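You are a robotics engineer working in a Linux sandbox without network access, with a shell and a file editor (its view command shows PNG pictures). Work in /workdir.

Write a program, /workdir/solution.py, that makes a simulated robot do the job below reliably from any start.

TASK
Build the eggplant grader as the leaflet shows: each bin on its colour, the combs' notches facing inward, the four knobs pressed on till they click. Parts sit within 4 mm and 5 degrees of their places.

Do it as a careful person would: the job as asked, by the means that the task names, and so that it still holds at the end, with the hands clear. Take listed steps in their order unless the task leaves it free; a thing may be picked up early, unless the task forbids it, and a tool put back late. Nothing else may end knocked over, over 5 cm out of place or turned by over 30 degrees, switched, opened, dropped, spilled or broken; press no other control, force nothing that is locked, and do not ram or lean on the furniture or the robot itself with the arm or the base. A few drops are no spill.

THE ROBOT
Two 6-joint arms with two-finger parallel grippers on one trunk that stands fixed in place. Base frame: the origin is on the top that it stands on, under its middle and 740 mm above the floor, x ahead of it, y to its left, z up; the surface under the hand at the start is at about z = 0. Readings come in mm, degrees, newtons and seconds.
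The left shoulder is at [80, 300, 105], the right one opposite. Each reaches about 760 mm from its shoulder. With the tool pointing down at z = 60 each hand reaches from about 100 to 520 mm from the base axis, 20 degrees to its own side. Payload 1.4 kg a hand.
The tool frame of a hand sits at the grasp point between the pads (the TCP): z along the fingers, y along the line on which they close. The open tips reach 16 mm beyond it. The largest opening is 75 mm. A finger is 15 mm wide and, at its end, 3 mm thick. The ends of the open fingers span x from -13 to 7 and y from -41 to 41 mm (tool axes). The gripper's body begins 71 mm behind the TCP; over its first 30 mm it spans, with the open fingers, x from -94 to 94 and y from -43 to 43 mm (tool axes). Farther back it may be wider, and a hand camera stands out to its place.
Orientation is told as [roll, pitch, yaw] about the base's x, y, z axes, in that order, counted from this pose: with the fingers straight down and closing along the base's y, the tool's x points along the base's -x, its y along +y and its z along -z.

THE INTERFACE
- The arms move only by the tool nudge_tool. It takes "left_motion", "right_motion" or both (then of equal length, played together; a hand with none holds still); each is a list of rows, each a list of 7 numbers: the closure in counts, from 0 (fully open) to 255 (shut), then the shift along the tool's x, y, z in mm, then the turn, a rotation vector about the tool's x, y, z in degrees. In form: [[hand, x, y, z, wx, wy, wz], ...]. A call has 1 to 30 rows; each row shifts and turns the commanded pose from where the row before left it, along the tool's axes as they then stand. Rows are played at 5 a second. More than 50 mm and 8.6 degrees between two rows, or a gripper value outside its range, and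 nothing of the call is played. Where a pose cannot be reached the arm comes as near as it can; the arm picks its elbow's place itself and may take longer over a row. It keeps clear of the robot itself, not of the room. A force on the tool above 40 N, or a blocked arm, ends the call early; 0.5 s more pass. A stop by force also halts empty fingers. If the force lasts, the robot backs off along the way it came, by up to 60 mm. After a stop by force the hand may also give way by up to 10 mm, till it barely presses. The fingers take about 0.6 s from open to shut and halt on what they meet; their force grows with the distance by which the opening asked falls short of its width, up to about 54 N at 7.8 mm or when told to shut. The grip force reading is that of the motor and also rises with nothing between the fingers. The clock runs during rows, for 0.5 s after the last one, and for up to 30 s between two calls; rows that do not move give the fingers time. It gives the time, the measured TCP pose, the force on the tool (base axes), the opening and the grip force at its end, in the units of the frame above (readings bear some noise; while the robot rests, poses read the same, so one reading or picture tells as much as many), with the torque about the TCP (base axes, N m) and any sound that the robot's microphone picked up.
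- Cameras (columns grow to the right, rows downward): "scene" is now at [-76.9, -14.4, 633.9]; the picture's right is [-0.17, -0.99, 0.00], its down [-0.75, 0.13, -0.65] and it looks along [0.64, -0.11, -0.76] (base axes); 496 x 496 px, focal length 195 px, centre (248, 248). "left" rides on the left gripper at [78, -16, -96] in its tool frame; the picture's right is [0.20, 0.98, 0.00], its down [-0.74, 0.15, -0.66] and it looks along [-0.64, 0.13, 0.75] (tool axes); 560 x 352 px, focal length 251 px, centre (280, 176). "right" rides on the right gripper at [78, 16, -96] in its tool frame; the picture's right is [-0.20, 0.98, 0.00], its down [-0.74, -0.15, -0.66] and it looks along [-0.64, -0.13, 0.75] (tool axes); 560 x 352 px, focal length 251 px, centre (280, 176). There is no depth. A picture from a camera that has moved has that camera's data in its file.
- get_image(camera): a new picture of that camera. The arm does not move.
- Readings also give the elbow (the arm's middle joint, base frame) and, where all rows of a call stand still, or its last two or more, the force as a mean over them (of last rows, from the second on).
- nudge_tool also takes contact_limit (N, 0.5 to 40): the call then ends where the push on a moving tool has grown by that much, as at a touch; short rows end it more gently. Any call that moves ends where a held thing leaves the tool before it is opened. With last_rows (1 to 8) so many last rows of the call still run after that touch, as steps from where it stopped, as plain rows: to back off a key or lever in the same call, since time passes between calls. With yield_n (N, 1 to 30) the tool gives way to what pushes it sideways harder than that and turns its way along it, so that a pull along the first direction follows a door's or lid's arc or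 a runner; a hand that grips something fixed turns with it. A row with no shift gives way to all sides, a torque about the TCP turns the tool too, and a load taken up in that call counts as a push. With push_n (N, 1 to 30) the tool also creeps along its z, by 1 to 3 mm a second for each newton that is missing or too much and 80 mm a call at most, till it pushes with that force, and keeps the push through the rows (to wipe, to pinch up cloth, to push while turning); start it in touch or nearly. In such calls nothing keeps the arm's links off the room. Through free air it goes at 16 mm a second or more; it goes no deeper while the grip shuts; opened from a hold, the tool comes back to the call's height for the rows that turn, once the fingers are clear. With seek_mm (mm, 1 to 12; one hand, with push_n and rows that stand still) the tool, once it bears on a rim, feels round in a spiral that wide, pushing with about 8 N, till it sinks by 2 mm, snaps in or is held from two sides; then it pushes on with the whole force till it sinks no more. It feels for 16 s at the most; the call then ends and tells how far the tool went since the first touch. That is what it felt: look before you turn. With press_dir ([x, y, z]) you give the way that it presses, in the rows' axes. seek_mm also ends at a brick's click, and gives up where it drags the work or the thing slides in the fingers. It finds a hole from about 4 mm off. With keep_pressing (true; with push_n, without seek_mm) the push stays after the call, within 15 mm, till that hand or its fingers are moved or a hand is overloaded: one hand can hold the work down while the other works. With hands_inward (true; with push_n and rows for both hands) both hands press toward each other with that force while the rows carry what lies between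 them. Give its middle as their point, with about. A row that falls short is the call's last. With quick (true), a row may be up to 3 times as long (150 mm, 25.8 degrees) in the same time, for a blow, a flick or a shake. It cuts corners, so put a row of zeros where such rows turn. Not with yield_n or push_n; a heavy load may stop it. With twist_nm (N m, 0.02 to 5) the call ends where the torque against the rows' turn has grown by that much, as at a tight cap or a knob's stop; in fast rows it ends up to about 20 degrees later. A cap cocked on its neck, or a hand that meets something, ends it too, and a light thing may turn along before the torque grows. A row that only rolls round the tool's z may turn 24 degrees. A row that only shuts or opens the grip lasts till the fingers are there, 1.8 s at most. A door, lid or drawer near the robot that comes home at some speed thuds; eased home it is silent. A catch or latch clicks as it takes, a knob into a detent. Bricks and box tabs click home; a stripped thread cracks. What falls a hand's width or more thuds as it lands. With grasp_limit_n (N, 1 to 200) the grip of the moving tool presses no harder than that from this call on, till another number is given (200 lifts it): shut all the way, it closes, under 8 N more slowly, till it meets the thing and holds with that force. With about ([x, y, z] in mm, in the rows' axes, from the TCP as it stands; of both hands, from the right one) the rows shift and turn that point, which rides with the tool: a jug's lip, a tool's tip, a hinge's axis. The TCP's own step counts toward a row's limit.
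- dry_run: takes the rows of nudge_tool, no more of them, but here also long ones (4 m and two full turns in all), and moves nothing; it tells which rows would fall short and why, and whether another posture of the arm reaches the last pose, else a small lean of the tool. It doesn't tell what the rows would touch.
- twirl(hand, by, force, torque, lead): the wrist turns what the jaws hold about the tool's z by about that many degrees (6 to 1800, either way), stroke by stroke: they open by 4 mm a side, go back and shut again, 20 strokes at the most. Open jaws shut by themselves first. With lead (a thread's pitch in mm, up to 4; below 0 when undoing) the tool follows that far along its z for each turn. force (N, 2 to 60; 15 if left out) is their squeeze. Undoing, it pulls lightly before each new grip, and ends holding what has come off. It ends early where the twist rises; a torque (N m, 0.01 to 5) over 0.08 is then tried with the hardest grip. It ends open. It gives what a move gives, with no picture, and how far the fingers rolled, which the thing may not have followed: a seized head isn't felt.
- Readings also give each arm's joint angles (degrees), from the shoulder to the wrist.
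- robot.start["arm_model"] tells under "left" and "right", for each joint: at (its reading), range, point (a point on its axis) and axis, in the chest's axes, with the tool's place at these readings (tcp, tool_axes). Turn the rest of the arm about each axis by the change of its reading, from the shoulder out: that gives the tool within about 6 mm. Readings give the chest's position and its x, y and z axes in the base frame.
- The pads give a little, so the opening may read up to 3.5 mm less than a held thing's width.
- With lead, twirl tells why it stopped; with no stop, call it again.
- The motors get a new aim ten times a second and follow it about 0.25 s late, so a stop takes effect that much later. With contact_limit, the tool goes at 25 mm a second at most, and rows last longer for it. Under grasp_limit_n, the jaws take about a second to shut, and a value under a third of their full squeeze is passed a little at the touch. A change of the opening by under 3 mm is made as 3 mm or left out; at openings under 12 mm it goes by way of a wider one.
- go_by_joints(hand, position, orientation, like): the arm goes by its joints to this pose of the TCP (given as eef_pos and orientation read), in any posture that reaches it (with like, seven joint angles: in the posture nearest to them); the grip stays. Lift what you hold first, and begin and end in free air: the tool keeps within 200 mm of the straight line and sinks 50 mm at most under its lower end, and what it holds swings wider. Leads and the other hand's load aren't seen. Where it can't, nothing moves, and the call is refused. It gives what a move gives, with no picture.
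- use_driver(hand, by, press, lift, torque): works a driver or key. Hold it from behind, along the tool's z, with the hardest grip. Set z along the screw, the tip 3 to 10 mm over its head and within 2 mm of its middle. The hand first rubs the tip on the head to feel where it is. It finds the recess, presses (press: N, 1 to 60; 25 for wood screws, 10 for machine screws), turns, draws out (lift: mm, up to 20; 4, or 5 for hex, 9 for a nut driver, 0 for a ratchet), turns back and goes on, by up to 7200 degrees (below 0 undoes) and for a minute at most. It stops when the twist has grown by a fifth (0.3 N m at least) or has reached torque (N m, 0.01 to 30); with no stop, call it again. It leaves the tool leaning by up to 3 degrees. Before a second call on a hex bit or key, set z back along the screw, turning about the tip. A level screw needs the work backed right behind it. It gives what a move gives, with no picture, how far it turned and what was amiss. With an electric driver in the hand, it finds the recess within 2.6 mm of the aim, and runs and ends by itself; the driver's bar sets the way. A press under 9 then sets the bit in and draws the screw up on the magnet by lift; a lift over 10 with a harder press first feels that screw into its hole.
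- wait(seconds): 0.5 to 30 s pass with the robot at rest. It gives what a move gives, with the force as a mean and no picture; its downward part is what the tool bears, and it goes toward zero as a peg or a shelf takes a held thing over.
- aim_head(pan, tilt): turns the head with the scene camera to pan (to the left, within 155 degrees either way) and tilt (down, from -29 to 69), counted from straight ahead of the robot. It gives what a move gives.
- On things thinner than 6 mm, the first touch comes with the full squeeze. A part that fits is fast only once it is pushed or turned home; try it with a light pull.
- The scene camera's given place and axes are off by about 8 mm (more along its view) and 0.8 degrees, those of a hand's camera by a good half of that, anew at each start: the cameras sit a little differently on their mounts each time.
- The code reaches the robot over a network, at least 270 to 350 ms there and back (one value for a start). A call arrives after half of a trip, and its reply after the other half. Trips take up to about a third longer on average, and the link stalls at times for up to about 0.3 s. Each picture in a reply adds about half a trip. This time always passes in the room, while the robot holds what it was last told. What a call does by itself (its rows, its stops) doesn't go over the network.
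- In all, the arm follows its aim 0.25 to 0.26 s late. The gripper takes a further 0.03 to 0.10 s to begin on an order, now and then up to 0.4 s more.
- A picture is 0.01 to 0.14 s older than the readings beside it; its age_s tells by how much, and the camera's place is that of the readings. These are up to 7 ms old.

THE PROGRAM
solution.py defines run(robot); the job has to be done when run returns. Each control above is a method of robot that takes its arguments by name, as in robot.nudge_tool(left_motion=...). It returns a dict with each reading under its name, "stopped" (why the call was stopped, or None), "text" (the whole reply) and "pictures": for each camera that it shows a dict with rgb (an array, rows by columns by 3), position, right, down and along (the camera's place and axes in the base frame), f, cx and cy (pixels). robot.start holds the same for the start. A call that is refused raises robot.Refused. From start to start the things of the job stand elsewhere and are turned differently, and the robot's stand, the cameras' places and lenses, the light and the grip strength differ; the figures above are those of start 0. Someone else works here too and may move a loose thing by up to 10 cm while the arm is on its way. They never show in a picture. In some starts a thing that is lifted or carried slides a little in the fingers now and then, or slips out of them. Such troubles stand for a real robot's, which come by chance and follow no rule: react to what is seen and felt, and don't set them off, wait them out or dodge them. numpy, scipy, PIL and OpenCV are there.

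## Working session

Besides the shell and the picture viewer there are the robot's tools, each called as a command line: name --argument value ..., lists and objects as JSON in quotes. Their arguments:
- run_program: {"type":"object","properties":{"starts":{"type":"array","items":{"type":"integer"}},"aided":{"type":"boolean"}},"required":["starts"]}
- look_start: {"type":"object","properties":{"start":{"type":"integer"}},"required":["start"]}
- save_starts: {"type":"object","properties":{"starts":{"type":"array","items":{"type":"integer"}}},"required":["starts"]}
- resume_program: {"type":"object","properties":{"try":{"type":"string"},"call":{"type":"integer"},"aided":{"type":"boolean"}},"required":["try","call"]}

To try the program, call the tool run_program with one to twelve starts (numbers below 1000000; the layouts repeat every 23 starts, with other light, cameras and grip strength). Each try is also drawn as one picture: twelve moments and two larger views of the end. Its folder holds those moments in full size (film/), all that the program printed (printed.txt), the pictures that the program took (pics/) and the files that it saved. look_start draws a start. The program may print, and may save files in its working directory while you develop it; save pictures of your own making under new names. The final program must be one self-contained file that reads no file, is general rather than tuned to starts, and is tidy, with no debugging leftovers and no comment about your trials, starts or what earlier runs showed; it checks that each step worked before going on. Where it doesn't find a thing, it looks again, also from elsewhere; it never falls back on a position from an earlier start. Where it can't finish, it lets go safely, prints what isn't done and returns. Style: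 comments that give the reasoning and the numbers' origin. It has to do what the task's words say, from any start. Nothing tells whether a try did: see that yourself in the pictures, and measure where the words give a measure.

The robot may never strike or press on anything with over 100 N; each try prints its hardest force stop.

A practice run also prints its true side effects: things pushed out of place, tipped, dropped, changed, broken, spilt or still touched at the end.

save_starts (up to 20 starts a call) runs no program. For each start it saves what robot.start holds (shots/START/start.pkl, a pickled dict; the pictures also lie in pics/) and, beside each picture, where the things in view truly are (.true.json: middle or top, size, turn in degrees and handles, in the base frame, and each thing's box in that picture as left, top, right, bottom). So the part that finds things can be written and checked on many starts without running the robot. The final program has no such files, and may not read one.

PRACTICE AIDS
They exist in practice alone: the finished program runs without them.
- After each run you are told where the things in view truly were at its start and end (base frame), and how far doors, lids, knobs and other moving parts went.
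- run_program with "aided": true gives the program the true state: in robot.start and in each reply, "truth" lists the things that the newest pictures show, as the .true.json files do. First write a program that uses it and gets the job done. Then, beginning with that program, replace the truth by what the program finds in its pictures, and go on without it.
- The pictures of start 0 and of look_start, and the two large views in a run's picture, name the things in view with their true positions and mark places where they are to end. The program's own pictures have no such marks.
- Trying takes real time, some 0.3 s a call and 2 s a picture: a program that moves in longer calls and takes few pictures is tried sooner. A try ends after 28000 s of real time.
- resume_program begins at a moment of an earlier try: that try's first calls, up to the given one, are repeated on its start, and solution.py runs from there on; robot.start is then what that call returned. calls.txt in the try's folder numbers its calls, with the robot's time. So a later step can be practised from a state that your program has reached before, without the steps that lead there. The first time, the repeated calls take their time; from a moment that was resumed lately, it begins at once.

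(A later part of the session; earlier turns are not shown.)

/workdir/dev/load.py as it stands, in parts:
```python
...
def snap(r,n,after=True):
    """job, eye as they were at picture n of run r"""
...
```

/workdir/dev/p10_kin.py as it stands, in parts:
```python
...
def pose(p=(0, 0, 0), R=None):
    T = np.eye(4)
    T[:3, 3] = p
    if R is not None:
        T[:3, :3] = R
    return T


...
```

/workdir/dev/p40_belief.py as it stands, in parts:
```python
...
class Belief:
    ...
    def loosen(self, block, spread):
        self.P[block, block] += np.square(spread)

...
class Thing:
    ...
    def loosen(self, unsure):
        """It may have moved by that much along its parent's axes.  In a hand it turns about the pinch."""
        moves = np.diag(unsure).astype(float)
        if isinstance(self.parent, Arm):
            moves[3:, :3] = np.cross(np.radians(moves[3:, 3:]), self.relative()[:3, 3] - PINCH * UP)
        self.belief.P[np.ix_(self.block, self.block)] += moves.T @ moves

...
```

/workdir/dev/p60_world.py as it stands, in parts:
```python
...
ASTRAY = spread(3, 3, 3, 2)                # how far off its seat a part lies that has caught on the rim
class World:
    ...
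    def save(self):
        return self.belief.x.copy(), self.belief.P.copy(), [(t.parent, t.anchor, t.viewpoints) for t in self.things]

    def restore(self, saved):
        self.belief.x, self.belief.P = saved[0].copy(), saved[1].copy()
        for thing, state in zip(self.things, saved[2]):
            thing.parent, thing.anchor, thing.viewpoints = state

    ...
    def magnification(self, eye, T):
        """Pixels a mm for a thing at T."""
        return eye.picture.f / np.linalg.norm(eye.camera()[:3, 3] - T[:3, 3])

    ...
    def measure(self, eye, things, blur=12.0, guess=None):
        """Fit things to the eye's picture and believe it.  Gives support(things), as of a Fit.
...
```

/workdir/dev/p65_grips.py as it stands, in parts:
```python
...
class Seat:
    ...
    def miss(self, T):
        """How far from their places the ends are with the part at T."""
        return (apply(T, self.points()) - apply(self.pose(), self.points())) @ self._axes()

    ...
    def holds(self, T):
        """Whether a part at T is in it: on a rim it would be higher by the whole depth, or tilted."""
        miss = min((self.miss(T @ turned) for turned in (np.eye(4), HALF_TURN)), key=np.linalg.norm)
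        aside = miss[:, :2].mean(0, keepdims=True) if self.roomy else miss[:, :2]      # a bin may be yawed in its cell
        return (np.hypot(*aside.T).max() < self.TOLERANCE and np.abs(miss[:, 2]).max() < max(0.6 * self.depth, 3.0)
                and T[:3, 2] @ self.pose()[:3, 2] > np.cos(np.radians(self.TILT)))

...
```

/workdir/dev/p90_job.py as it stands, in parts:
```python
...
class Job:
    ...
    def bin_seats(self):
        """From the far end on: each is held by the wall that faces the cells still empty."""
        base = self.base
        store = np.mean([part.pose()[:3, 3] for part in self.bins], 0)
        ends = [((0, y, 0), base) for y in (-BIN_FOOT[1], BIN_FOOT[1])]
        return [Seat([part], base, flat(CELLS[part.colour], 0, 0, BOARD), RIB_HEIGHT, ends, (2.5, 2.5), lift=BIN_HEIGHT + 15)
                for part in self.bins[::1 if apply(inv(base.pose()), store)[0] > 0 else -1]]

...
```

```bash
cd /workdir && cat dev/p60_world.py
```

```text
# ---------------------------------------------------------------------------
# The world: looking at things and finding them
# ---------------------------------------------------------------------------

TABLE_AREA = ((0, 760), (-720, 580))       # where things are searched for
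FARTHEST = 650.0                           # from an arm's axis: beyond that no hand gets down to the table
FOUND_SCORE = 0.42                         # of a search; a plain view scores 0.7 and more
GOOD_SHARE = 0.55                          # of a thing's edges; a plain view shows 0.7 and more
CLOSE_VIEW = 0.6                           # pixels a mm
ASTRAY = spread(3, 3, 3, 2)                # how far off its seat a part lies that has caught on the rim


class World:
    def __init__(self, robot):
        self.robot = robot
        self.belief = Belief()
        self.head = Head(self.belief, robot.start)
        self.arms = [Arm(robot, self.belief, hand, self.note) for hand in HANDS]
        self.things = []
        self.at_work = []                  # the things that the step under way depends on
        self.decoys = []                   # (name, place) of what looked like a thing but was not
        self.clicks = 0                    # how many have been heard
        self.time = robot.start["t"]
        self.stand = stand_shape()
        self.random = np.random.default_rng(0)

    def add(self, kind, *args, **options):
        self.things.append(kind(self.belief, *args, **options))
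        return self.things[-1]

    def note(self, reply):
        self.time = reply["t"]
        self.clicks += bool(re.search("heard.*(snap|click)", reply["text"]))
        for arm in self.arms:
            arm.note(reply)

    def other(self, arm):
        return self.arms[arm is self.arms[0]]

    def known(self):
        return [thing for thing in self.things if thing.found()]

    def family(self, thing):
        return [thing] + [t for child in self.things if child.parent is thing for t in self.family(child)]

    def save(self):
        return self.belief.x.copy(), self.belief.P.copy(), [(t.parent, t.anchor, t.viewpoints) for t in self.things]

    def restore(self, saved):
        self.belief.x, self.belief.P = saved[0].copy(), saved[1].copy()
        for thing, state in zip(self.things, saved[2]):
            thing.parent, thing.anchor, thing.viewpoints = state

    # --- what a camera should see

    def _owners(self):
        return self.known() + self.arms

    def _shapes(self):
        return [t.shape for t in self.known()] + [gripper_shape(arm.opening()) for arm in self.arms] + [self.stand]

    def _poses(self):
        return np.array([owner.pose() for owner in self._owners()] + [np.eye(4)])

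    def bodies(self, eye):
        """All that is known, as (shape, pose in the camera)."""
        return list(zip(self._shapes(), inv(eye.camera()) @ self._poses()))

    def blinds(self, eye):
        """The balls of the arms (up to the hands' bodies) that hide things from a camera, in its axes."""
        balls = np.concatenate([arm.balls()[:LINK_BALLS + 7 * (arm is not eye)] for arm in self.arms])
        balls[:, :3] = apply(inv(eye.camera()), balls[:, :3])
        return balls[np.linalg.norm(balls[:, :3], axis=1) > balls[:, 3] + 10]

    def numbers(self, things):
        owners = self._owners()
        return [owners.index(t) for t in things]

    def outline(self, eye, things):
        return Outline(eye.picture, self.bodies(eye), self.numbers(things), self.blinds(eye))

    def magnification(self, eye, T):
        """Pixels a mm for a thing at T."""
        return eye.picture.f / np.linalg.norm(eye.camera()[:3, 3] - T[:3, 3])

    def _viewpoint(self, eye, thing):
        return (inv(thing.pose()) @ eye.camera())[:3, 3]

    def _novelty(self, eye, thing):
        """Pictures from the same side err alike, so each further one is worth less."""
        here = self._viewpoint(eye, thing)
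        return 1 / (1 + sum(np.linalg.norm(here - there) < 25 for there in thing.viewpoints[-12:])) ** 0.8

    # --- measuring

    def snap(self, eye):
        eye.note_picture(Picture(self.robot.get_image(camera=eye.name)["pictures"][eye.name]))

    def measure(self, eye, things, blur=12.0, guess=None):
        """Fit things to the eye's picture and believe it.  Gives support(things), as of a Fit.

        guess(place, size) may tell where the fit begins; place(w) is the first thing's pose in the camera.
        """
        belief, wanted, poses = self.belief, self.numbers(things), self._poses()
        moving = list(things) + [eye] * (eye in self.arms)

        def place(x):
            poses[self.numbers(moving)] = [owner.pose(x) for owner in moving]
            return inv(eye.camera(x)) @ poses

        before = place(belief.x)
        D = belief.directions(lambda x: np.concatenate([difference(*pair) for pair in
                                                        zip(place(x)[wanted], before[wanted])]), uses(eye, *things))
        w = guess(lambda v: place(belief.x + D @ v)[wanted[0]], D.shape[1]) if guess else np.zeros(D.shape[1])
        worth = np.zeros(len(poses))
        worth[wanted] = [1.0 if thing is eye else self._novelty(eye, thing) for thing in things]
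        fit = Fit(eye.picture, self._shapes(), worth, self.blinds(eye), lambda v: place(belief.x + D @ v), w, blur)
        belief.take(D, fit.w, fit.cov)
        return lambda some=things: fit.support(self.numbers(some))

    def best_of(self, attempts, least, enough=0.85):
        """Make attempts, each from the present belief, and keep the one that gives the most.

        Gives that much.  If it is no more than least, the belief stays as it was.
        """
        saved = best = self.save()
        most = 0.0
        for attempt in attempts:
            value = attempt()
            if value > max(most, least):
                best = self.save()
            most = max(most, value)
            self.restore(saved)
            if most > enough:
                break
        self.restore(best)
        return most

    def sight_fingers(self, arm):
        """Learn from the fingers in a picture how the hand's camera sits on its mount."""
        def attempt():
            return self.measure(arm, [arm], 8.0, lambda _, size: 0.9 * self.random.normal(size=size))()[1]

        self.snap(arm)
        return self.best_of([attempt] * 8, GOOD_SHARE) > GOOD_SHARE

    def align(self, eye, thing):
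        """Measure a thing that may lie far from where the picture should show it.  Gives its share."""
        def attempt():
            count, share = self.measure(eye, family, 6.0, lambda place, size: best_guess(
                eye.picture, self._marks(thing), place, size, self.random))()
            return share * (count >= 10)

        family = self.family(thing)
        return self.best_of([attempt] * 3, GOOD_SHARE, 0.7)

    def look(self, eye):
        self.snap(eye)
        self.study(eye)

    def study(self, eye):
        """Learn from the eye's picture about all things in it, and notice those that have moved."""
        known = self.known()
        if not known:
            return
        counts = np.bincount(self.outline(eye, known).body, minlength=len(known))
        for thing in known:
            thing.seen = 0.0
        things = [t for t, count in zip(known, counts) if count >= 10]
        if not things:
            return
        saved = self.save()
        support = self.measure(eye, things)
        if support()[1] < GOOD_SHARE:              # perhaps it is the camera that is elsewhere
            first = self.save()
            self.restore(saved)
            eye.shake(4)
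            shaken, second = self.save(), self.measure(eye, things)
            if second()[1] > support()[1] + 0.1:
                support, saved = second, shaken
            else:
                self.restore(first)
        shares = {t: support([t]) for t in things}
        doubtful = [t for t in things if shares[t][1] < GOOD_SHARE]
        if doubtful:
            self.restore(saved)
            if len(doubtful) < len(things):
                self.measure(eye, [t for t in things if t not in doubtful])
        for thing in things:
            count, share = shares[thing]
            close = self.magnification(eye, thing.pose()) > CLOSE_VIEW
            if thing in doubtful and thing in self.at_work and count >= 10 and close:
                share = self._look_closer(eye, thing)
            thing.seen = share * (share > 0.45 and count >= 10)
            thing.missed = share < 0.3 and count >= 20 and close or thing.missed and not thing.seen
            if thing.seen:
                thing.viewpoints.append(self._viewpoint(eye, thing))

    def _look_closer(self, eye, thing):
        """Try whether a thing has slipped or been moved.  Gives the share of its edges found."""
        def loosened(what, unsure):
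            what.loosen(unsure)
            return self.measure(eye, self.family(what))()[1] - 0.12

        def searched():
            return self.find(eye, root, reach=150) - 0.15

        root = thing.root()
        attempts = [lambda: self.measure(eye, [thing])()[1]]
        if thing.parent:
            attempts.append(lambda: loosened(thing, 5 * SLIP if thing.parent in self.arms else spread(4, 3, 2, 2)))
        if not root.parent:
            attempts.append(lambda: loosened(root, spread(5, 0, 0, 3)))
        if not isinstance(root, Part):             # a part may lie on something, which one picture does not tell
            attempts.append(searched)
        return self.best_of(attempts, 0.4, GOOD_SHARE)

    # --- searching

    def _marks(self, thing):
        """The marks of a thing and of what lies on it, in its axes."""
        marks = [(paint, heights, *np.array(pair, float)) for paint, heights, *pair in thing.shape.marks]
        return marks + [(paint, heights, *apply(child.relative(), pair)) for child in self.things
                        if child.parent is thing for paint, heights, *pair in self._marks(child)]

    def _hidden(self, eye, family):
        """Gives hidden(paint, height): the pixels where other things may hide or mimic such a mark."""
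        picture, to_camera = eye.picture, inv(eye.camera())
        robot = np.zeros((picture.height, picture.width), np.uint8)
        for ball in self.blinds(eye):
            if ball[2] > ball[3] / 2:
                cv2.fillConvexPoly(robot, picture.silhouette(ball[:3] + ball[3] * BALL_CORNERS), 1)
        owners = self.known() + [None] * 3
        solids = [(owner, paint, apply(T, corners))
                  for owner, shape, T in zip(owners, self._shapes(), self._poses()) if owner not in family
                  for corners, paint in zip(shape.corners, shape.paints)]

        def hidden(paint, height):
            mask = robot.copy()
            for owner, other, corners in solids:
                if owner is None or TONE[other] == TONE[PAINT[paint]] or corners[:, 2].max() > height + 15:
                    seen = apply(to_camera, corners)
                    if seen[:, 2].max() > 10:
                        cv2.fillConvexPoly(mask, picture.silhouette(seen), 1)
            return cv2.dilate(mask, np.ones((5, 5), np.uint8)) > 0

        return hidden

    def candidates(self, eye, thing, reach=None):
        """Search the eye's picture for a thing on the table, with what lies on it: [(score, pose)]."""
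        height = -thing.shape.low[2]
        marks = [(paint, heights, on + height * UP, beside + height * UP) for paint, heights, on, beside in self._marks(thing)]
        area = [(c - reach, c + reach) for c in thing.pose()[:2, 3]] if reach else TABLE_AREA
        peaks = search(eye.picture, eye.camera(), marks, self._hidden(eye, self.family(thing)), area,
                       thing.grain, thing.period)

        def doubt(x, y):
            return 0.2 * sum(name == thing.name and np.hypot(x - at[0], y - at[1]) < 40 for name, at in self.decoys)

        return [(score - doubt(x, y), flat(x, y, yaw, height)) for score, x, y, yaw in peaks
                if min(np.hypot(x - axis[0], y - axis[1]) for axis in ARM_AXIS.values()) < FARTHEST]

    def find(self, eye, thing, reach=None, least=0.5):
        """Search for a thing, and believe the best place.  Gives the share of its edges there, or 0.

        A place is rated by the mean of that share and the search's score, which has to exceed least.
        """
        def attempt(score, T):
            thing.put(None, T, spread(15, 0.1, 0.05, 6))
            blur = max(2.0, 1.5 * thing.grain * self.magnification(eye, T))
            count, share = self.measure(eye, self.family(thing), blur)()
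            rating = (score + share) / 2 * (count >= 8 and share > 0.5)
            shares[rating] = share
            return rating

        shares = {}
        peaks = [peak for peak in self.candidates(eye, thing, reach) if peak[0] > max(FOUND_SCORE, 2 * least - 0.9)]
        rating = self.best_of([partial(attempt, *peak) for peak in peaks], least, 0.8)
        if rating <= least:
            return 0.0
        thing.seen, thing.missed = shares[rating], False
        return thing.seen

    def verify(self, eye, thing):
        """Whether the eye's picture shows a thing well and whole enough to be sure of it, at or near its place."""
        family = self.family(thing)
        ends = apply(inv(eye.camera()) @ thing.pose(), thing.shape.hull()[::2])
        if self.magnification(eye, thing.pose()) < CLOSE_VIEW or eye.picture.inside(eye.picture.project(ends)).mean() < 0.5:
            return False

        def as_believed():
            count, share = self.measure(eye, family)()
            return share * (count >= 10)

        attempts = [as_believed, lambda: self.find(eye, thing, reach=80) - 0.03]
        return self.best_of(attempts, thing.proof, max(thing.proof, 0.75)) > thing.proof

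    def verdict(self, eye, part, seat):
        """What the eye's picture tells of a part that is believed in its seat: 1 for, -1 against, 0 too little.

        It is against if the part's edges are not there, or fit clearly better outside the seat.
        """
        def loose(guess):
            part.loosen(ASTRAY)
            return self.measure(eye, [part], 5.0 if guess else 12.0, guess)()[1]

        def anywhere(_, size):
            return 0.8 * self.random.normal(size=size)

        if self.magnification(eye, part.pose()) < CLOSE_VIEW or len(self.outline(eye, [part]).body) < 45:
            return 0
        saved = self.save()
        seated = self.measure(eye, [part], 4.0)()[1]
        self.restore(saved)
        best = self.best_of([partial(loose, guess) for guess in (None, anywhere, anywhere)], seated + 0.12)
        fits = seat.holds(part.pose())
        self.restore(saved)
        return -1 if not fits or max(seated, best) < 0.35 else int(max(seated, best) > GOOD_SHARE)
```

```bash
cd /workdir && cat dev/load.py | head -80; cat dev/debug.py | head -150
```

```text
import glob,pickle,json,sys,time
for f in sorted(glob.glob('/workdir/dev/p[0-9]*.py')): exec(compile(open(f).read(),f,'exec'))
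OFFLINE=True;exec(open('/workdir/dev/debug.py').read())
np.set_printoptions(precision=2,suppress=True,linewidth=190)
class Fake:
    class Refused(Exception): pass
    def __init__(s,n): s.start=pickle.load(open(f'/workdir/shots/{n}/start.pkl','rb'))
def truth(n):
    out={}
    for c in ('scene','left','right'):
        for t in json.load(open(f'/workdir/shots/{n}/pics/000_{c}.true.json'))['things']: out[t['name'],tuple(t['centre'])]=t
    return list(out.values())
def run_dir(r): return glob.glob('/workdir/runs/%03d_start%s'%(int(str(r).split('_')[0]),str(r).split('_')[1] if '_' in str(r) else '*'))[0] if not str(r).startswith('/') else r
_J={}
def snap(r,n,after=True):
    """job, eye as they were at picture n of run r"""
    d=run_dir(r);s=pickle.load(open(d+'/snap/%03d.pkl'%n,'rb'))
    if 'j' not in _J: _J['j']=Job(Fake(0))
    j=_J['j'];w=j.world
    f=d+'/snap/%03d_after.pkl'%n
    st=pickle.load(open(f,'rb')) if after and os.path.exists(f) else s['state']
    eye=w.head if s['eye']=='scene' else w.arms[HANDS.index(s['eye'])];eye.picture=Picture(s['pic']);set_state(w,st)
    return j,eye


# ===== development only =====
import pickle, time, os, traceback
np.set_printoptions(precision=1, suppress=True, linewidth=200)
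exec(open('/workdir/dev/draw.py').read())
DBG = dict(n=0, calls=0, t0=time.time(), pics=0)
def log(*a):
    print('[%d p%d %.0fs]' % (DBG['calls'], DBG['n'], time.time() - DBG['t0']), *a, file=DBG.setdefault('f', open('log.txt', 'a')), flush=True)
def state(w):
    own = w.things + w.arms
    return dict(x=w.belief.x.copy(), P=w.belief.P.copy(),
                things=[(own.index(t.parent) if t.parent else None, t.anchor, t.confirmed, t.missed) for t in w.things], viewpoints=[list(t.viewpoints) for t in w.things], at_work=[own.index(t) for t in w.at_work],
                arms=[dict({k: np.copy(getattr(a, k)) for k in ('read', 'moments', 'lead', 'lag', 'command', 'given_mount')}, lift=a.lift, lifting=a.lifting, held_width=a.held_width, width=a.width, closure=a.closure,
                           command_known=a.command_known, held=own.index(a.held) if a.held else None) for a in w.arms], head=w.head.picture.camera)
def set_state(w, s):
    own = w.things + w.arms
    w.belief.x, w.belief.P = s['x'].copy(), s['P'].copy()
    for t, (p, a, c, m) in zip(w.things, s['things']):
        t.parent, t.anchor, t.confirmed, t.missed = (None if p is None else own[p]), a, c, m
    for t, v in zip(w.things, s.get('viewpoints', [[]] * 99)): t.viewpoints = list(v)
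    w.at_work = [own[i] for i in s.get('at_work', [])]
    for a, d in zip(w.arms, s['arms']):
        for k, v in d.items(): setattr(a, k, v)
        a.held = None if d['held'] is None else own[d['held']]
    w.head.picture.camera = s['head']
def begin(robot, resume=None):
    '''resume: (run folder name, calls)'''
    spy = Spy(robot)
    if resume:
        d = '/workdir/runs/' + resume[0]
        spy.start = pickle.load(open(d + '/start.pkl' if os.path.exists(d + '/start.pkl') else '/workdir/shots/%s/start.pkl' % d.split('start')[1], 'rb'))
    pickle.dump({k: v for k, v in spy.start.items()}, open('start.pkl', 'wb'))
    job = Job(spy)
    if resume:
        f = d + ('/after_%03d.pkl' % resume[1] if len(resume) == 2 else '/snap/%03d_after.pkl' % resume[2])
        set_state(job.world, pickle.load(open(f, 'rb'))); DBG['calls'] = resume[1]
    pickle.dump(state(job.world), open('first.pkl', 'wb')); DBG['world'] = job.world
    return job
def checkpoint(w):
    pickle.dump(state(w), open('after_%03d.pkl' % DBG['calls'], 'wb'))
class Spy:
    def __init__(s, r): s.r = r; s.start = r.start; s.Refused = r.Refused
    def __getattr__(s, name):
        def call(**k):
            DBG['calls'] += 1
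            if DBG['calls'] > globals().get('CAP', 1500): raise RuntimeError('call cap')
            r = getattr(s.r, name)(**k); DBG['last'] = r
            if r.get('stopped') or 'out of reach' in r['text'] or 'heard' in r['text']: log('CALL', name, r.get('stopped'), ' | '.join(l for l in r['text'].split('\n') if not l.startswith(('left_', 'right_', 'chest', 'head', 't:', 'left j', 'right j')))[:400])
            return r
        return call
def wrap_method(cls, name, after=None, before=None):
    f = getattr(cls, name)
    def g(self, *a, **k):
        if before: before(self, *a, **k)
        r = f(self, *a, **k)
        if after: after(self, r, *a, **k)
        return r
    setattr(cls, name, g)
def _snap(w, r, eye):
    DBG['n'] += 1
    os.makedirs('snap', exist_ok=True)
    d = DBG['last']['pictures'][eye.name]
    pickle.dump(dict(state=state(w), eye=eye.name, pic=d, calls=DBG['calls'], truth=DBG['last'].get('truth')), open('snap/%03d.pkl' % DBG['n'], 'wb'))
def _after(w, eye):
    pickle.dump(state(w), open('snap/%03d_after.pkl' % DBG['n'], 'wb'))
def short(t): return t.name.replace(' ', '')[:7]
TRUE_NAME = {'bin': 'size bin', 'comb': ('tall comb', 'short comb'), 'rod': 'grading rod', 'bar': 'keeper bar', 'knob': 'push knob'}
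def versus(w, part, truth):
    '''true middle in the base's axes, estimate minus truth'''
    if isinstance(truth, dict): truth = truth.get('things')
    for t in truth or []:
        if t['name'] == 'grader base': DBG['base'] = t
    if not truth or 'base' not in DBG or not part.found(): return ''
    B = flat(*DBG['base']['centre'][:2], DBG['base']['yaw']); mine = inv(w.things[1].pose()) @ part.pose()
    mid = apply(mine, (part.shape.low + part.shape.high) / 2)
    c = [(np.linalg.norm(apply(inv(B), t['centre']) - mid), i) for i, t in enumerate(truth) if t['name'] in TRUE_NAME[part.name.split()[-1]]]
    if not c or min(c)[0] > 40: return ''
    t = truth[min(c)[1]]; true = apply(inv(B), t['centre'])
    zs = apply(mine, part.shape.hull())[:, 2]
    return 'TRUE %s z%s tilt %s | est-true %s z %.1f %.1f' % (true, t['foot_top_z'], t['tilt'], mid - true, zs.min(), zs.max())
def _study(w, r, eye):
    for a in w.arms:
        if a.held: DBG['part'] = a.held
    v = versus(w, DBG['part'], DBG['last'].get('truth')) if 'part' in DBG else ''
    if v: log('        ', v)
    _after(w, eye); log('  look', eye.name, ' '.join(short(t) for t in w.things if t.seen), 'MISSED ' + ' '.join(short(t) for t in w.things if t.missed) if any(t.missed for t in w.things) else '')
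def _find(w, r, eye, t, *a, **k):
    _after(w, eye)
    if r: log('  found', t.name, eye.name, '%.2f' % r, t.pose()[:3, 3], '%.0f' % yaw_of(t.pose()))
if not globals().get('OFFLINE'):
    wrap_method(World, 'snap', _snap)
    wrap_method(World, 'study', _study)
    wrap_method(World, 'find', _find)
    wrap_method(World, 'sight_fingers', lambda w, r, arm: (_after(w, arm), log('  fingers', arm.name, r, w.belief.x[arm.mount])))
    wrap_method(World, 'align', lambda w, r, eye, t: (_after(w, eye), log('  align', eye.name, '%.2f' % r, w.belief.x[eye.offset], t.pose()[:3, 3])))
    _bp = best_pose
    def best_pose(gl, shape, *a):
        T, score = _bp(gl, shape, *a)
        log('  guess %.2f' % score, np.array([100 * g.score(T[None], 1.6)[0] for g in gl]).astype(int), apply(T, shape.middle()), 'yaw %.0f' % yaw_of(T), 'up', 10 * T[2, :3])
        return T, score
    def _located(s, r, part):
        _after(s.world, None); log(' LOCATED' if r else ' NOT LOCATED', part.name, versus(s.world, part, DBG['last'].get('truth')))
    wrap_method(Scout, 'locate', _located, before=lambda s, part: log(' locate', part.name, part.last_pose[:3, 3]))
    wrap_method(World, 'verify', lambda w, r, eye, t: r and (_after(w, eye), log('  confirmed', t.name, t.pose()[:3, 3], '%.0f' % yaw_of(t.pose()))))
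    wrap_method(Planner, 'route', lambda p, r, arm, goal, *a, **k: log('  route', arm.name, None if r is None else len(r), fk(arm.name, goal)[:3, 3]))
    wrap_method(Mishap, '__init__', lambda e, r, *a: log('MISHAP', *a))
def tool_info(T):
    return 'lean %.0f' % np.degrees(np.arccos(-T[2, 2]))
def _go(a, r, T, **k):
    d = difference(a.pose(), T)
    log('    go', a.name, r, 'err', d, 'F', a.force, 'w %.1f' % a.width)
def _ends_in(s, r, T):
    log('   ENDS IN', r, s.miss(T).ravel())
if not globals().get('OFFLINE'):
    wrap_method(Fitter, 'install', before=lambda f, part, seat: log('INSTALL', part.name, part.pose()[:3, 3], '->', seat.pose()[:3, 3]))
    wrap_method(Planner, 'move', lambda p, r, part, seat, *a: log(' move', None if not r else '%s cost %.1f %s %s grasp %s %s' % (r.arm.name, r.cost, 'direct' if r.seat is seat else 'via %s' % r.seat.T[:2, 3], tool_info(part.pose() @ r.grasp), apply(r.grasp, PINCH * UP), tool_info(r.seat.pose() @ r.alike @ r.grasp))))
    wrap_method(Arm, 'go', _go)
    wrap_method(Seat, 'ends_in', _ends_in)
    wrap_method(Fitter, '_sink', lambda f, r, part, arm, seat, end, miss: r and log('   HELD BACK', end, seat.miss(part.pose()).ravel()))
    wrap_method(Fitter, '_post_watcher', lambda f, r, part, arm, seat, unlike=(): len(unlike) and log('   REPOST', r))
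    wrap_method(Fitter, '_hover', lambda f, r, part, arm, seat, end, miss, eye: log('   hover', end, 'aim', miss[end], 'is', seat.miss(part.pose()).ravel()))
    wrap_method(Fitter, '_take_hold', before=lambda f, arm, part, move: log('  held width %.1f' % arm.width, untwist(inv(arm.pose()) @ part.pose() @ move.grasp)))
    wrap_method(World, 'verdict', lambda w, r, eye, part, seat: r and log(' verdict' if r > 0 else ' AGAINST', eye.name, part.name, versus(w, part, DBG['last'].get('truth'))))
    wrap_method(Fitter, 'inspect', lambda f, r, seats, *a: log(' SITS', [bool(s.part) for s in seats]))
    wrap_method(Fitter, 'install', lambda f, r, part, seat: pickle.dump(state(f.world), open('after_%03d.pkl' % DBG['calls'], 'wb')))
# ----- event recorder: everything that changes the belief, so that runs can be replayed offline
EVENTS = []
def _ref(w, v):
    own = w.things + w.arms + [w.head, w]
    for i, o in enumerate(own):
        if v is o: return ('@', i)
    if isinstance(v, Move): return ('@move', _ref(w, v.arm), v.grasp, v.alike)
    if isinstance(v, list) and v and isinstance(v[0], Thing): return ('@list', [_ref(w, t) for t in v])
    if isinstance(v, dict): return {k: x for k, x in v.items() if k not in ('pictures', 'truth', 'text')}
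    if isinstance(v, Fitter): return ('@fitter',)
    if isinstance(v, Seat): return None
    return v
def _deref(job, v):
    w = job.world
    if isinstance(v, tuple) and v and isinstance(v[0], str):
        if v[0] == '@': return (w.things + w.arms + [w.head, w])[v[1]]
        if v[0] == '@move': return Move(0, _deref(job, v[1]), v[2], v[3], None)
        if v[0] == '@list': return [_deref(job, t) for t in v[1]]
        if v[0] == '@fitter': return job.fitter
    return v
def record(cls, name):
    f = getattr(cls, name)
    def g(self, *a, **k):
        w = DBG.get('world')
```

```bash
cd /workdir && cat dev/p65_grips.py
```

```text
# ---------------------------------------------------------------------------
# How the parts may be held, and where they belong
# ---------------------------------------------------------------------------

BACK_OFF = 45.0              # a hand comes and goes this far along its fingers
LEANS = np.arange(-52.5, 53, 7.5)
HALF_TURN = flat(0, 0, 180)


def backed(T, distance=BACK_OFF):
    return T @ pose((0, 0, -distance))


def raised(T, height):
    return T + height * (pose(UP) - np.eye(4))


class Grips:
    """The tool poses, in a part's axes, at which it can be pinched, each with a cost."""

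    def __init__(self, shape, pinches, width, wide, weight, alike=(np.eye(4), HALF_TURN)):
        """pinches: (point, direction of closing, that of the fingers, cost); wide: the opening to come with;
        weight: in N, as the arm feels it; alike: the turns that leave the part looking the same."""
        self.width, self.wide, self.weight, self.alike = width, wide, weight, np.array(alike)
        self.loose = max(width + 8, 13.0)         # smaller openings are reached by way of a wider one
        poses, costs = [], []
        for point, across, along, cost in pinches:
            for y in (across, -across):
                for lean in LEANS:
                    z = rot(y, lean) @ along
                    poses.append(pose(point - PINCH * z, np.c_[np.cross(y, z), y, z]))
                    costs.append(cost + (lean / 45) ** 2)
        poses, room = np.array(poses), np.inf
        for hand in HANDS:
            balls = hand_balls(hand, wide)
            for back in (0, 15, 30):
                far = shape.distance(placed(backed(poses, back), balls), balls[:, 3] + 12)
                room = np.minimum(room, (far - 1.15 * balls[:, 3]).min(1))
        self.poses = poses[room > 2.5]
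        self.costs = (costs + ramp(room, 6, 2.5))[room > 2.5]
        corners = shape.hull()
        edges = [dotted([a, b], 10) for a in corners for b in corners if (b > a).sum() == 1 and (b >= a).all()]
        self.outline = np.unique(np.concatenate(edges), axis=0)


def from_above(point, R, cost):
    """A pinch whose fingers close along R's x and point against its z."""
    return np.array(point, float), R[:, 0], -R[:, 2], cost


def bin_grips(shape):
    """By a wall, which slopes by 2 degrees: the gap between two bins is too narrow for a finger."""
    pinches = []
    for k in (-1, 1):
        pinches += [from_above((k * 26.35, y, 30), rot("y", 2 * k), abs(y) / 40) for y in (-30, -15, 0, 15, 30)]
        pinches += [from_above((x, k * 73.8, 30), rot("x", -2.4 * k) @ rot("z", 90), 2.0) for x in (-10, 0, 10)]
    return Grips(shape, pinches, 3.0, 24.0, 0.5)


def comb_grips(shape, colour):
    """Below the pockets; the farther from the middle, the more its weight twists it in the fingers."""
    pinches = [from_above((0, y, COMB_TOP[colour] - 21), np.eye(3), (y / 28) ** 2) for y in range(-50, 51, 10)]
    return Grips(shape, pinches, 16.0, 34.0, COMB_TOP[colour] / 44, [np.eye(4)])


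def rod_grips(shape):
    """Near the middle; with the very tips only if it lies on the table or close to another."""
    pinches = [from_above(rot("y", roll) @ (0, y, z), rot("y", roll), (y / 25) ** 2 + (roll / 45) ** 2 + z)
               for y in range(-60, 61, 15) for z, step in ((0, 10), (3.5, 40), (5, 20)) for roll in range(-40, 41, step)]
    return Grips(shape, pinches, 2 * ROD_RADIUS, 22.0, 0.6,
                 [pose(R=rot("z", end) @ rot("y", roll)) for end in (0, 180) for roll in range(-80, 81, 10)])


def keeper_grips(shape):
    pinches = [from_above((0, y, z), np.eye(3), (y / 40) ** 2 + (z - 8.5) / 4)
               for y in range(-60, 61, 15) for z in (8.5, 10, 11.5)]
    pinches += [from_above((5, y, KEEPER_HEIGHT / 2), rot("y", 90), 3 + (y / 40) ** 2) for y in range(-60, 61, 30)]      # toppled
    return Grips(shape, pinches, 16.0, 34.0, 0.4)


def knob_grips(shape):
    """Upright; on its side, across it or by its ends; on its head."""
    pinches = [from_above(z * UP, rot("z", yaw), (z - 9) / 4) for yaw in range(0, 180, 15) for z in (9, 10.5, 12)]
    pinches += [from_above((x, 0, 9), rot("y", 90) @ rot("z", yaw), 3 + x / 2) for x in (0, 1.5, 3) for yaw in (0, 90)]
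    pinches += [from_above(z * UP, rot("z", yaw) @ rot("y", 180), 3) for yaw in range(0, 180, 15) for z in (6, 8)]
    return Grips(shape, pinches, 2 * KNOB_RADIUS, 36.0, 0.0, [flat(0, 0, yaw) for yaw in range(0, 360, 15)])


# The part's ends (across, along, up; from their places) before and after one of them goes in,
# and how far off (across, along) that end may be for it.
Stage = namedtuple("Stage", "hover sunk window")


class Seat:
    """Where a part belongs: a pose in its parent's axes."""

    TOLERANCE, TILT = 3.3, 3.5   # the task's 4 mm and 5 degrees, less what the pictures may be off

    def __init__(self, parts, parent, T, depth, ends, window=(1.0, 1.0), slide=0.0, lift=None, clicks=False):
        """parts: those that may go here; depth: how far a part sinks after it can first touch;
        ends: [(point of the part, what takes it)]; slide: how far short of its stop the first end may go in;
        lift: height at which it is in the open; clicks: whether it has to be pressed home."""
        self.parts, self.part = parts, None
        self.falls = False           # whether a part is let go before it rests
        self.parent, self.T, self.depth, self.ends, self.clicks = parent, T, depth, ends, clicks
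        self.window, self.slide, self.lift = np.array(window), slide, lift or depth + 20
        self.roomy = min(window) > 2 and not slide

    def tilted(self, tilt, drop):
        """A copy of this Seat on the table, at which the part is let go tilted about its y and so many mm up."""
        seat, T = copy(self), self.T @ pose(R=rot("y", -tilt))
        seat.T, seat.falls = raised(T, drop - apply(T, self.parts[0].shape.hull())[:, 2].min()), tilt + drop > 0
        return seat

    def points(self):
        return np.array([point for point, _ in self.ends], float)

    def takers(self):
        return list(dict.fromkeys(taker for _, taker in self.ends if taker))

    def relative(self):
        return self.T

    def pose(self):
        return self.parent.pose() @ self.relative() if self.parent else self.relative()

    def _axes(self):
        """Level axes: across, along (from the first end to the last) and up."""
        along = unit(self.pose()[:3, 1] * [1, 1, 0]) * (-1 if self.ends[0][0][1] > 0 else 1)
        return np.c_[np.cross(along, UP), along, UP]

    def miss(self, T):
        """How far from their places the ends are with the part at T."""
        return (apply(T, self.points()) - apply(self.pose(), self.points())) @ self._axes()

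    def missed_by(self, miss):
        """The part's pose at which its ends are that far from their places."""
        T = self.pose()
        ends = apply(T, self.points())
        to = ends + miss @ self._axes().T
        R = turn(np.degrees(np.cross(unit(ends[-1] - ends[0]), unit(to[-1] - to[0])))) @ T[:3, :3]
        return pose(to[0] - R @ self.points()[0], R)

    def stages(self):
        """A long part goes in one end first, so that only one thing at a time has to be hit.

        Where it can, that end enters short of its stop and then slides up against it, which frees
        the other end lengthwise; the sides then guide it down like the blades of scissors.
        """
        def at(slide, heights, lowest):
            return np.array([(0, slide, max(self.depth + height, lowest)) for height in heights[:len(self.ends)]])

        if self.roomy:
            return [Stage(at(0, (2, 2), 0.5), at(0, (-5, -5), 0.5), self.window)]
        first = Stage(at(self.slide, (2, 11), 0.5), at(self.slide, (-6, 3), -0.5), self.window)
        if self.slide:
            beyond = -0.8 * self.slide             # the soft wrist makes a newton or less of this
            return [first, Stage(at(beyond, (-6.5, 3), 0.5), at(beyond, (-11, -9), -0.5), self.window)]
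        return [first, Stage(at(0, (-7, 2), 0.5), at(0, (-12, -6), -0.5), self.window)][:len(self.ends)]

    def holds(self, T):
        """Whether a part at T is in it: on a rim it would be higher by the whole depth, or tilted."""
        miss = min((self.miss(T @ turned) for turned in (np.eye(4), HALF_TURN)), key=np.linalg.norm)
        aside = miss[:, :2].mean(0, keepdims=True) if self.roomy else miss[:, :2]      # a bin may be yawed in its cell
        return (np.hypot(*aside.T).max() < self.TOLERANCE and np.abs(miss[:, 2]).max() < max(0.6 * self.depth, 3.0)
                and T[:3, 2] @ self.pose()[:3, 2] > np.cos(np.radians(self.TILT)))

    def ends_in(self, T):
        """How many of the ends, from the first on, have gone in with the part at T."""
        return int(np.cumprod(self.miss(T)[:, 2] < max(self.depth - 2.4, 3.0)).sum())


class RodSeat(Seat):
    """Between a pocket of the tall comb and the one across from it, wherever the combs stand."""

    TOLERANCE, TILT = 6.5, 180   # half a pocket: once in, a rod has less play than pictures of it have scatter

    def __init__(self, rods, base, combs, number):
        # A rod is round, so it finds its pocket from some millimetres off.
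        ends = [((0, -ROD_HALF, 0), combs[0]), ((0, ROD_HALF, 0), combs[1])]
        super().__init__(rods, base, None, POCKET_DEPTH, ends, (3.0, 4.0), 4.5)
        self.pockets = [(comb, (POCKET_BACK, k * POCKETS[comb.colour][number], COMB_TOP[comb.colour] - POCKET_DEPTH + ROD_RADIUS))
                        for comb, k in zip(combs, (1, -1))]

    def relative(self):
        a, b = (apply(comb.relative(), pocket) for comb, pocket in self.pockets)
        along = unit(b - a)
        across = unit(np.cross(along, UP))
        return pose((a + b) / 2, np.c_[across, along, np.cross(across, along)])


class Hunt:
    """Where an opening may truly be, given the spots at which a part has failed to go in."""

    SPOTS = np.mgrid[-3:3.1:0.25, -3:3.1:0.25].reshape(2, -1).T

    def __init__(self, window):
        self.window, self.misses = window, 0
        self.odds = (1 + (self.SPOTS ** 2).sum(1)) ** -2.5      # pictures place it within a millimetre, mostly

    def _hits(self, landings):
        return np.exp(-0.7 * cdist(landings / self.window, self.SPOTS / self.window) ** 3)

    def aim(self):
        return self.SPOTS[(self._hits(self.SPOTS) @ self.odds).argmax()]

    def failed(self, landing):
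        self.odds = self.odds * (1 - 0.9 * self._hits(landing[None])[0])
        self.misses += 1
```

```bash
cd /workdir && cat > dev/t_verd2.py <<'EOF'
exec(open('/workdir/dev/load.py').read())
cases=[('36_107',80,'yellow'),('36_107',80,'orange'),('36_107',81,'orange'),('36_107',102,'yellow'),('36_107',104,'yellow'),('36_107',121,'orange'),('36_107',150,'orange'),('36_109',82,'yellow'),('36_109',82,'orange'),('36_102',78,'orange'),('30_77',86,'orange'),('30_78',58,'orange'),('30_78',59,'orange'),('30_78',123,'red'),('30_72',71,'red'),('30_72',71,'blue')]
for r,n,c in cases:
    j,eye=snap(r,n);w=j.world
    part=[b for b in j.bins if b.colour==c][0]
    seat=[s for s in j.bin_seats() if s.parts[0] is part][0]
    saved=w.save()
    cnt,seated=w.measure(eye,[part],4.0)()
    w.restore(saved)
    out=[]
    for k in range(4):
        part.loosen(ASTRAY)
        g=None if k==0 else (lambda _,size:0.8*w.random.normal(size=size))
        s=w.measure(eye,[part],5.0 if g else 12.0,g)()[1]
        m=seat.miss(part.pose())
        out.append('%.2f%s'%(s,'' if seat.holds(part.pose()) else '!%s'%m.round(0).ravel().astype(int)))
        w.restore(saved)
    print(r,n,c,'mag %.2f n %d seated %.2f'%(w.magnification(eye,part.pose()),cnt,seated),*out)
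EOF
OMP_NUM_THREADS=1 python3 dev/t_verd2.py
```

```text
36_107 80 yellow mag 1.00 n 83 seated 0.50 0.74![ 0 -4 19  2 -5  3] 0.76![-1 -5 20  1 -6  3] 0.77![ 0 -4 20  0 -5  3] 0.64![ 1 -1  4  2 -1  2]
36_107 80 orange mag 0.96 n 79 seated 0.46 0.61![ 0 -5  6  3 -5  2] 0.51![ 0 -1  0  1 -1  5] 0.63![ 1 -5  7  3 -5  2] 0.64![ 0 -5  7  2 -5  3]
36_107 81 orange mag 1.09 n 136 seated 0.58 0.72![ 3 -4  6 -1 -4  3] 0.61![ 1 -4  5 -1 -5  4] 0.60![ 1 -5  5 -1 -5  3] 0.63![ 0 -4  3 -1 -4  4]
36_107 102 yellow mag 1.16 n 124 seated 0.58 0.73![-3 -1  4 -2 -1  1] 0.72![-3 -1  4 -2 -1  1] 0.68![-4 -2 10 -3 -2  0] 0.72![-3 -1  4 -2 -1  1]
36_107 104 yellow mag 0.99 n 113 seated 0.50 0.62![-6 -4 16 -6 -5  3] 0.59![-5 -5 15 -6 -5  2] 0.55![-2 -5 10 -7 -5  4] 0.63![ 1 -1  6  4 -1  1]
36_107 121 orange mag 1.13 n 157 seated 0.60 0.75![-3 -5 16  0 -6  3] 0.75![-2 -5 16  0 -6  3] 0.63![-2 -2  7  0 -2  1] 0.61![ 0 -2  7  0 -2  1]
36_107 150 orange mag 0.88 n 66 seated 0.49 0.69![ 1 -5  8 -1 -5  6] 0.84![ 1 -5  7  0 -5  6] 0.83![ 1 -5  7  1 -5  6] 0.84![ 1 -5  8  0 -5  6]
36_109 82 yellow mag 1.02 n 97 seated 0.53 0.68![-2 -2  9  0 -2  2] 0.68![-3 -1  8  1 -2  3] 0.63![ 1 -1  7  0 -1  3] 0.66![-3 -1  7  1 -1  3]
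36_109 82 orange mag 0.97 n 73 seated 0.55 0.83![-4 -4  5 -5 -4  6] 0.82![-4 -4  5 -5 -4  6] 0.78![-4 -4  5 -5 -4  6] 0.78![-1 -2 -1 -4 -2  5]
36_102 78 orange mag 0.98 n 70 seated 0.69 0.79![-3 -3  3 -3 -3  3] 0.71 0.82![-3 -3  3 -3 -3  3] 0.82![-3 -3  3 -3 -3  3]
30_77 86 orange mag 0.91 n 58 seated 0.60 0.70![-2 -5 10  0 -5  5] 0.74![-2 -5 10  0 -5  5] 0.72![ 0 -2  2  0 -2  4] 0.70![-1 -4  6 -1 -4  4]
30_78 58 orange mag 1.14 n 144 seated 0.51 0.74![-4  5  3 -5  5  7] 0.74![-4  5  3 -5  5  7] 0.72![-1  4  3 -2  4  2] 0.70![-1  5  5 -2  5  1]
30_78 59 orange mag 1.07 n 67 seated 0.33 0.44![ 5 -4 -4 -2 -4  6] 0.48![ 4 -1 -2  0 -2  3] 0.45![ 3 -2 -2  0 -2  3] 0.44![-1 -4  4 -1 -4  4]
30_78 123 red mag 0.94 n 59 seated 0.59 0.73![ 3 -2  3  1 -2 -1] 0.74![ 3 -2  3  1 -2 -1] 0.73![ 3 -2  3  1 -2 -1] 0.72![ 3 -2  3  1 -2 -1]
30_72 71 red mag 1.13 n 99 seated 0.71 0.89![ 2 -3  3 -1 -3 -1] 0.89![ 2 -3  3 -1 -3 -1] 0.89![ 2 -3  3 -1 -3 -1] 0.89![ 2 -3  3 -1 -3 -1]
30_72 71 blue mag 1.19 n 93 seated 0.60 0.82![ 2 -3  3  3 -4 -2] 0.82![ 2 -3  3  3 -4 -2] 0.80![ 2 -2  1  3 -2  2] 0.80![ 2 -2  1  3 -2  2]
```

```bash
cd /workdir && sed -n 1,235p dev/p30_vision.py
```

```text
# ---------------------------------------------------------------------------
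# Pictures: colours, edges, and fitting shapes to them
# ---------------------------------------------------------------------------

# A colour is told by log(R/G) and log(B/G) against the grey of the room.  Light and shade change
# how far out it lies there, but hardly its direction.
# paint: (direction in degrees, its spread, least and greatest distance from grey)
HUES = {"wood": (-60, 11, 0.22, 0.75), "yellow": (-82, 8, 0.65, 9), "orange": (-51, 9, 0.68, 9),
        "red": (-8, 15, 0.45, 9), "blue": (130, 22, 0.3, 9), "green": (-146, 20, 0.3, 9),
        "brown": (-50, 25, 0.1, 0.6)}
GREY_REACH = 0.2             # greys lie within this distance of the room's grey
POINT_NOISE = 0.5            # pixels: scatter of a point on an edge
EDGE_NOISE = 0.2             # pixels: error that all points of an edge share
CREASE_NOISE = 0.6           # the same for an edge within one tone, which a chamfer or a glint shifts
MIRROR_NOISE = 0.4           # mm, on top of that for steel: near its outline it mirrors what lies behind it
UNSEEN_MARK = 0.2            # a hidden mark scores more than one that is seen to be missing


def ramp(x, low, high):
    return np.clip((x - low) / (high - low), 0.0, 1.0)


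class Picture:
    """A picture with its camera."""

    def __init__(self, data):
        self.rgb = np.asarray(data["rgb"], np.float32)
        self.height, self.width = self.rgb.shape[:2]
        self.f = data["f"]
        self.centre = np.array([data["cx"], data["cy"]]) - 0.5      # pixel middles are at halves
        axes = np.array([data["right"], data["down"], data["along"]]).T
        self.camera = pose(data["position"], Rotation.from_matrix(axes).as_matrix())
        pixels = self.rgb[::3, ::3].reshape(-1, 3)
        level = pixels.max(1)
        greys = pixels[(np.ptp(pixels, axis=1) < 0.22 * level) & (level > 70) & (level < 235)]
        grey = np.median(greys if len(greys) > 200 else pixels, axis=0)
        self.balance = grey[1] / grey
        self.grey = grey[1]

    def project(self, points):
        """Pixels of points given in the camera's axes."""
        return self.centre + self.f * points[..., :2] / np.maximum(points[..., 2:], 1e-3)

    def rays(self, pixels):
        pixels = np.asarray(pixels, float)
        return np.concatenate([(pixels - self.centre) / self.f, np.ones_like(pixels[..., :1])], -1)

    def silhouette(self, corners):
        """Polygon that a convex solid covers; corners behind the camera are drawn in front of it."""
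        pixels = self.project(np.maximum(corners, [-np.inf, -np.inf, 8]))
        return cv2.convexHull(np.round(pixels).astype(np.int32))

    def inside(self, pixels, border=2):
        return ((pixels >= border) & (pixels <= [self.width - 1 - border, self.height - 1 - border])).all(-1)

    def colours(self, pixels):
        flat_pixels = pixels.reshape(len(pixels), -1, 2).astype(np.float32)
        values = cv2.remap(self.rgb, flat_pixels[..., 0], flat_pixels[..., 1], cv2.INTER_CUBIC,
                           borderMode=cv2.BORDER_REPLICATE)
        return np.maximum(values, 0).reshape(pixels.shape[:-1] + (3,))

    def like(self, paint, colours=None):
        """How well colours (default: all pixels) fit a paint, from 0 to 1."""
        c = (self.rgb if colours is None else colours) * self.balance + 4.0
        a, b = np.log(c[..., 0] / c[..., 1]), np.log(c[..., 2] / c[..., 1])
        strength = np.hypot(a, b)
        if paint in HUES:
            hue, spread, least, most = HUES[paint]
            off = wrap(np.degrees(np.arctan2(b, a)) - hue) / spread
            return (np.exp(-0.5 * off ** 4) * ramp(strength, 0.7 * least, 1.1 * least)
                    * ramp(strength, 1.3 * most, 0.95 * most))
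        fit = ramp(strength, 1.7 * GREY_REACH, 0.8 * GREY_REACH)
        light = c[..., 1] / self.grey
        if paint in ("black", "robot"):
            return fit * ramp(light, 0.95, 0.65)
        return fit * ramp(light, 0.25, 0.45)

    def standing_out(self, paint):
        """A map that is higher by about 1 on that paint than on the table beside it."""
        if paint in HUES:
            return self.like(paint)
        # Things are lighter or darker than the table by a factor of e ** 0.4 or more.
        light = np.log(self.rgb.mean(2) + 8) / 0.4
        colourful = np.max([self.like(hue) for hue in HUES if hue != "brown"], 0)
        return (-light if paint == "black" else light) - 1.5 * colourful


class Outline:
    """The points on the edges of bodies that a camera should see."""

    SPACING = 5.0                # pixels between points along an edge

    def __init__(self, picture, bodies, wanted, balls):
        """bodies: [(shape, pose in the camera)], the last one upright; wanted: numbers; balls: what else hides."""
        self.picture = picture
        self._sample(bodies, wanted)
        self._keep(~behind_balls(self.points, balls))
        self._drop_hidden(bodies)
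        _, edge, counts = np.unique(self.body * 1000 + self.edge, return_inverse=True, return_counts=True)
        self.fellows = counts[edge]
        # Shading shifts all points of an edge alike, so a long edge is worth less than their sum.
        self.faint = TONE[self.sides[0]] == TONE[self.sides[1]]
        mirror = (self.sides == PAINT["steel"]).any(0) * MIRROR_NOISE * picture.f / self.points[:, 2]
        self.variance = POINT_NOISE ** 2 + self.fellows * (np.where(self.faint, CREASE_NOISE, EDGE_NOISE) ** 2 + mirror ** 2)

    def _keep(self, rows):
        for name in ("body", "edge", "local", "points", "pixels", "across"):
            setattr(self, name, getattr(self, name)[rows])

    def _sample(self, bodies, wanted):
        pic, columns = self.picture, []
        for number in wanted:
            shape, T = bodies[number]
            edges = shape.outline(inv(T)[:3, 3], bodies[-1][1][:3, 2] @ T[:3, :3])
            ends = apply(T, edges)
            # Steps that look equally long from where each edge is nearest
            nearest = np.maximum(ends[..., 2].min(1), 0.5 * ends[..., 2].mean(1)).clip(40)
            length = np.linalg.norm(ends[:, 1] - ends[:, 0], axis=1) * pic.f / nearest
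            on_screen = np.linalg.norm(np.diff(pic.project(ends), axis=1)[:, 0], axis=1)
            counts = np.maximum(np.minimum(length, on_screen) / self.SPACING, 1).astype(int)
            edge = np.repeat(np.arange(len(edges)), counts)
            share = (np.arange(len(edge)) - np.repeat(np.cumsum(counts) - counts, counts) + 0.5) / counts[edge]
            step = edges[edge, 1] - edges[edge, 0]
            local = edges[edge, 0] + share[:, None] * step
            columns.append((np.full(len(edge), number), edge, local, apply(T, local),
                            apply(T, local + 0.1 * unit(step))))
        self.body, self.edge, self.local, self.points, ahead = map(np.concatenate, zip(*columns))
        self.pixels = pic.project(self.points)
        along = unit(pic.project(ahead) - self.pixels)
        self.across = np.c_[-along[:, 1], along[:, 0]]
        self._keep((self.points[:, 2] > 20) & pic.inside(self.pixels, 4))

    def _drop_hidden(self, bodies):
        """Keep points in plain view where the paint, the face or the depth changes across the edge."""
        n = len(self.pixels)
        offsets = np.array([0.0, -1.2, 1.2, -4.0, 4.0])
        rays = self.picture.rays(self.pixels + offsets[:, None, None] * self.across)
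        depth, paint, normal, owner = (v.reshape((5, n) + v.shape[1:]) for v in cast(bodies, rays.reshape(-1, 3)))
        z = self.points[:, 2]
        in_view = depth[0] > z - 1.5 - 0.004 * z
        # Something else in front and close by may lie a little off where it is believed to be.
        in_view &= ~((owner[1:] != self.body) & (depth[1:] < z - 15)).any(0)
        with np.errstate(invalid="ignore"):
            changes = ((paint[1] != paint[2]) | ((normal[1] * normal[2]).sum(1) < 0.85)
                       | (np.abs(depth[1] - depth[2]) > 25))
        rows = in_view & changes & ((owner[1] == self.body) | (owner[2] == self.body))
        self.sides, self.behind = paint[1:3, rows], (owner[1:3] != self.body)[:, rows]
        self._keep(rows)

    def offsets(self, poses):
        """How far across its edge each point has moved with the bodies at these poses (pixels)."""
        T = np.asarray(poses)[self.body]
        points = np.einsum("nij,nj->ni", T[:, :3, :3], self.local) + T[:, :3, 3]
        return ((self.picture.project(points) - self.pixels) * self.across).sum(1)

    def information(self, rows, frame):
        """What those points tell about a common shift (mm) and turn (degrees) in frame's axes."""
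        p, across = self.points[rows], self.across[rows]
        slope = np.c_[across, -(across * p[:, :2]).sum(1) / p[:, 2]] * self.picture.f / p[:, 2:]
        slope = slope @ frame[:3, :3]
        J = np.c_[slope, np.radians(np.cross(apply(inv(frame), p), slope))]
        return J.T @ (J / self.variance[rows, None])


class Matches(Outline):
    """Those points, each with the picture's edges that it may be."""

    CHOICES = 3

    def search(self, reach):
        """Find the steps in colour across each point, and rate them by the colours on both sides."""
        pic, n = self.picture, len(self.pixels)
        self.found = np.zeros((n, self.CHOICES))
        self.quality = np.zeros((n, self.CHOICES))
        if n == 0:
            return
        s = np.arange(-reach - 4, reach + 4.01, 0.5)
        along = np.c_[self.across[:, 1], -self.across[:, 0]]
        grid = (self.pixels[:, None, None] + s[None, :, None, None] * self.across[:, None, None]
                + np.array([-1.6, -0.8, 0, 0.8, 1.6])[None, None, :, None] * along[:, None, None])
        profile = pic.colours(grid).mean(2)
        slope = np.linalg.norm(gaussian_filter1d(profile, 1.5, axis=1, order=1), axis=2) * 2
        smooth = gaussian_filter1d(profile, 1.2, axis=1)
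        side = [np.roll(smooth, 4, 1), np.roll(smooth, -4, 1)]        # 2 px before and beyond
        fits = np.ones((2, 2) + slope.shape)                          # [paint's side, colour's side]
        for k in range(2):
            for number in np.unique(self.sides[k]):
                rows = self.sides[k] == number
                for j in range(2):
                    fits[k, j, rows] = pic.like(PAINTS[number], side[j][rows])
        # What is believed to be table may be any other thing in the room.
        floor = np.where(self.sides == PAINT["table"], 0.3, 0.05)[..., None]
        # Close beside a thing, what lies behind it is often too deep in its shade to show any colour.
        shade = np.array([ramp(colours.max(2) / pic.grey, 0.42, 0.22) for colours in side])
        floor = np.maximum(floor, 0.7 * shade * self.behind[..., None])
        rating = np.maximum(fits[0, 0], floor[0]) * np.maximum(fits[1, 1], floor[1])
        vivid = np.isin(self.sides, [PAINT[p] for p in HUES if p != "brown"])
        differ = self.sides[0] != self.sides[1]
        for k in range(2):
            rows = differ & vivid[k]
            rating[rows] *= 1 - 0.9 * fits[k, 1 - k, rows]
        dark = np.isin(self.sides, [PAINT["black"], PAINT["robot"]])
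        rising = np.sign(side[1].sum(2) - side[0].sum(2))
        rating[rising * (dark[0].astype(int) - dark[1])[:, None] < 0] *= 0.1
        contrast = slope / (smooth.mean(2) + 40)
        rating *= ramp(contrast, 0.012, 0.1)
        left, right = np.roll(slope, 1, 1), np.roll(slope, -1, 1)
        peak = (slope > left) & (slope >= right) & (np.abs(s) <= reach) & pic.inside(grid[:, :, 2])
        place = s + 0.25 * (right - left) / np.maximum(2 * slope - left - right, 1e-6)
        rating = np.where(peak, rating, 0)
        best = np.argsort(-rating, axis=1)[:, :self.CHOICES]
        self.quality = np.take_along_axis(rating, best, 1)
        self.found = np.take_along_axis(np.where(peak, place, 0), best, 1)

    def assign(self, offsets, blur):
        """The likeliest offset of each point, and how sure it is that it has found its edge."""
        odds = self.quality * np.exp(-0.5 * ((self.found - offsets[:, None]) / blur[:, None]) ** 2)
        total = odds.sum(1)
        return (odds * self.found).sum(1) / np.maximum(total, 1e-12), total / (total + 0.08)


class Fit:
    """Parameters w, of unit spread about 0 beforehand, that lay bodies on the edges in a picture.

    place(w) gives the poses of all shapes in the camera; worth tells how much each of them counts.
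    Each point first takes any edge within blur pixels, or its own uncertainty; then ever nearer ones.
    """

    FINAL_BLUR = 0.8

    def __init__(self, picture, shapes, worth, balls, place, w, blur):
        size = len(w)
        for count in range(4):
```

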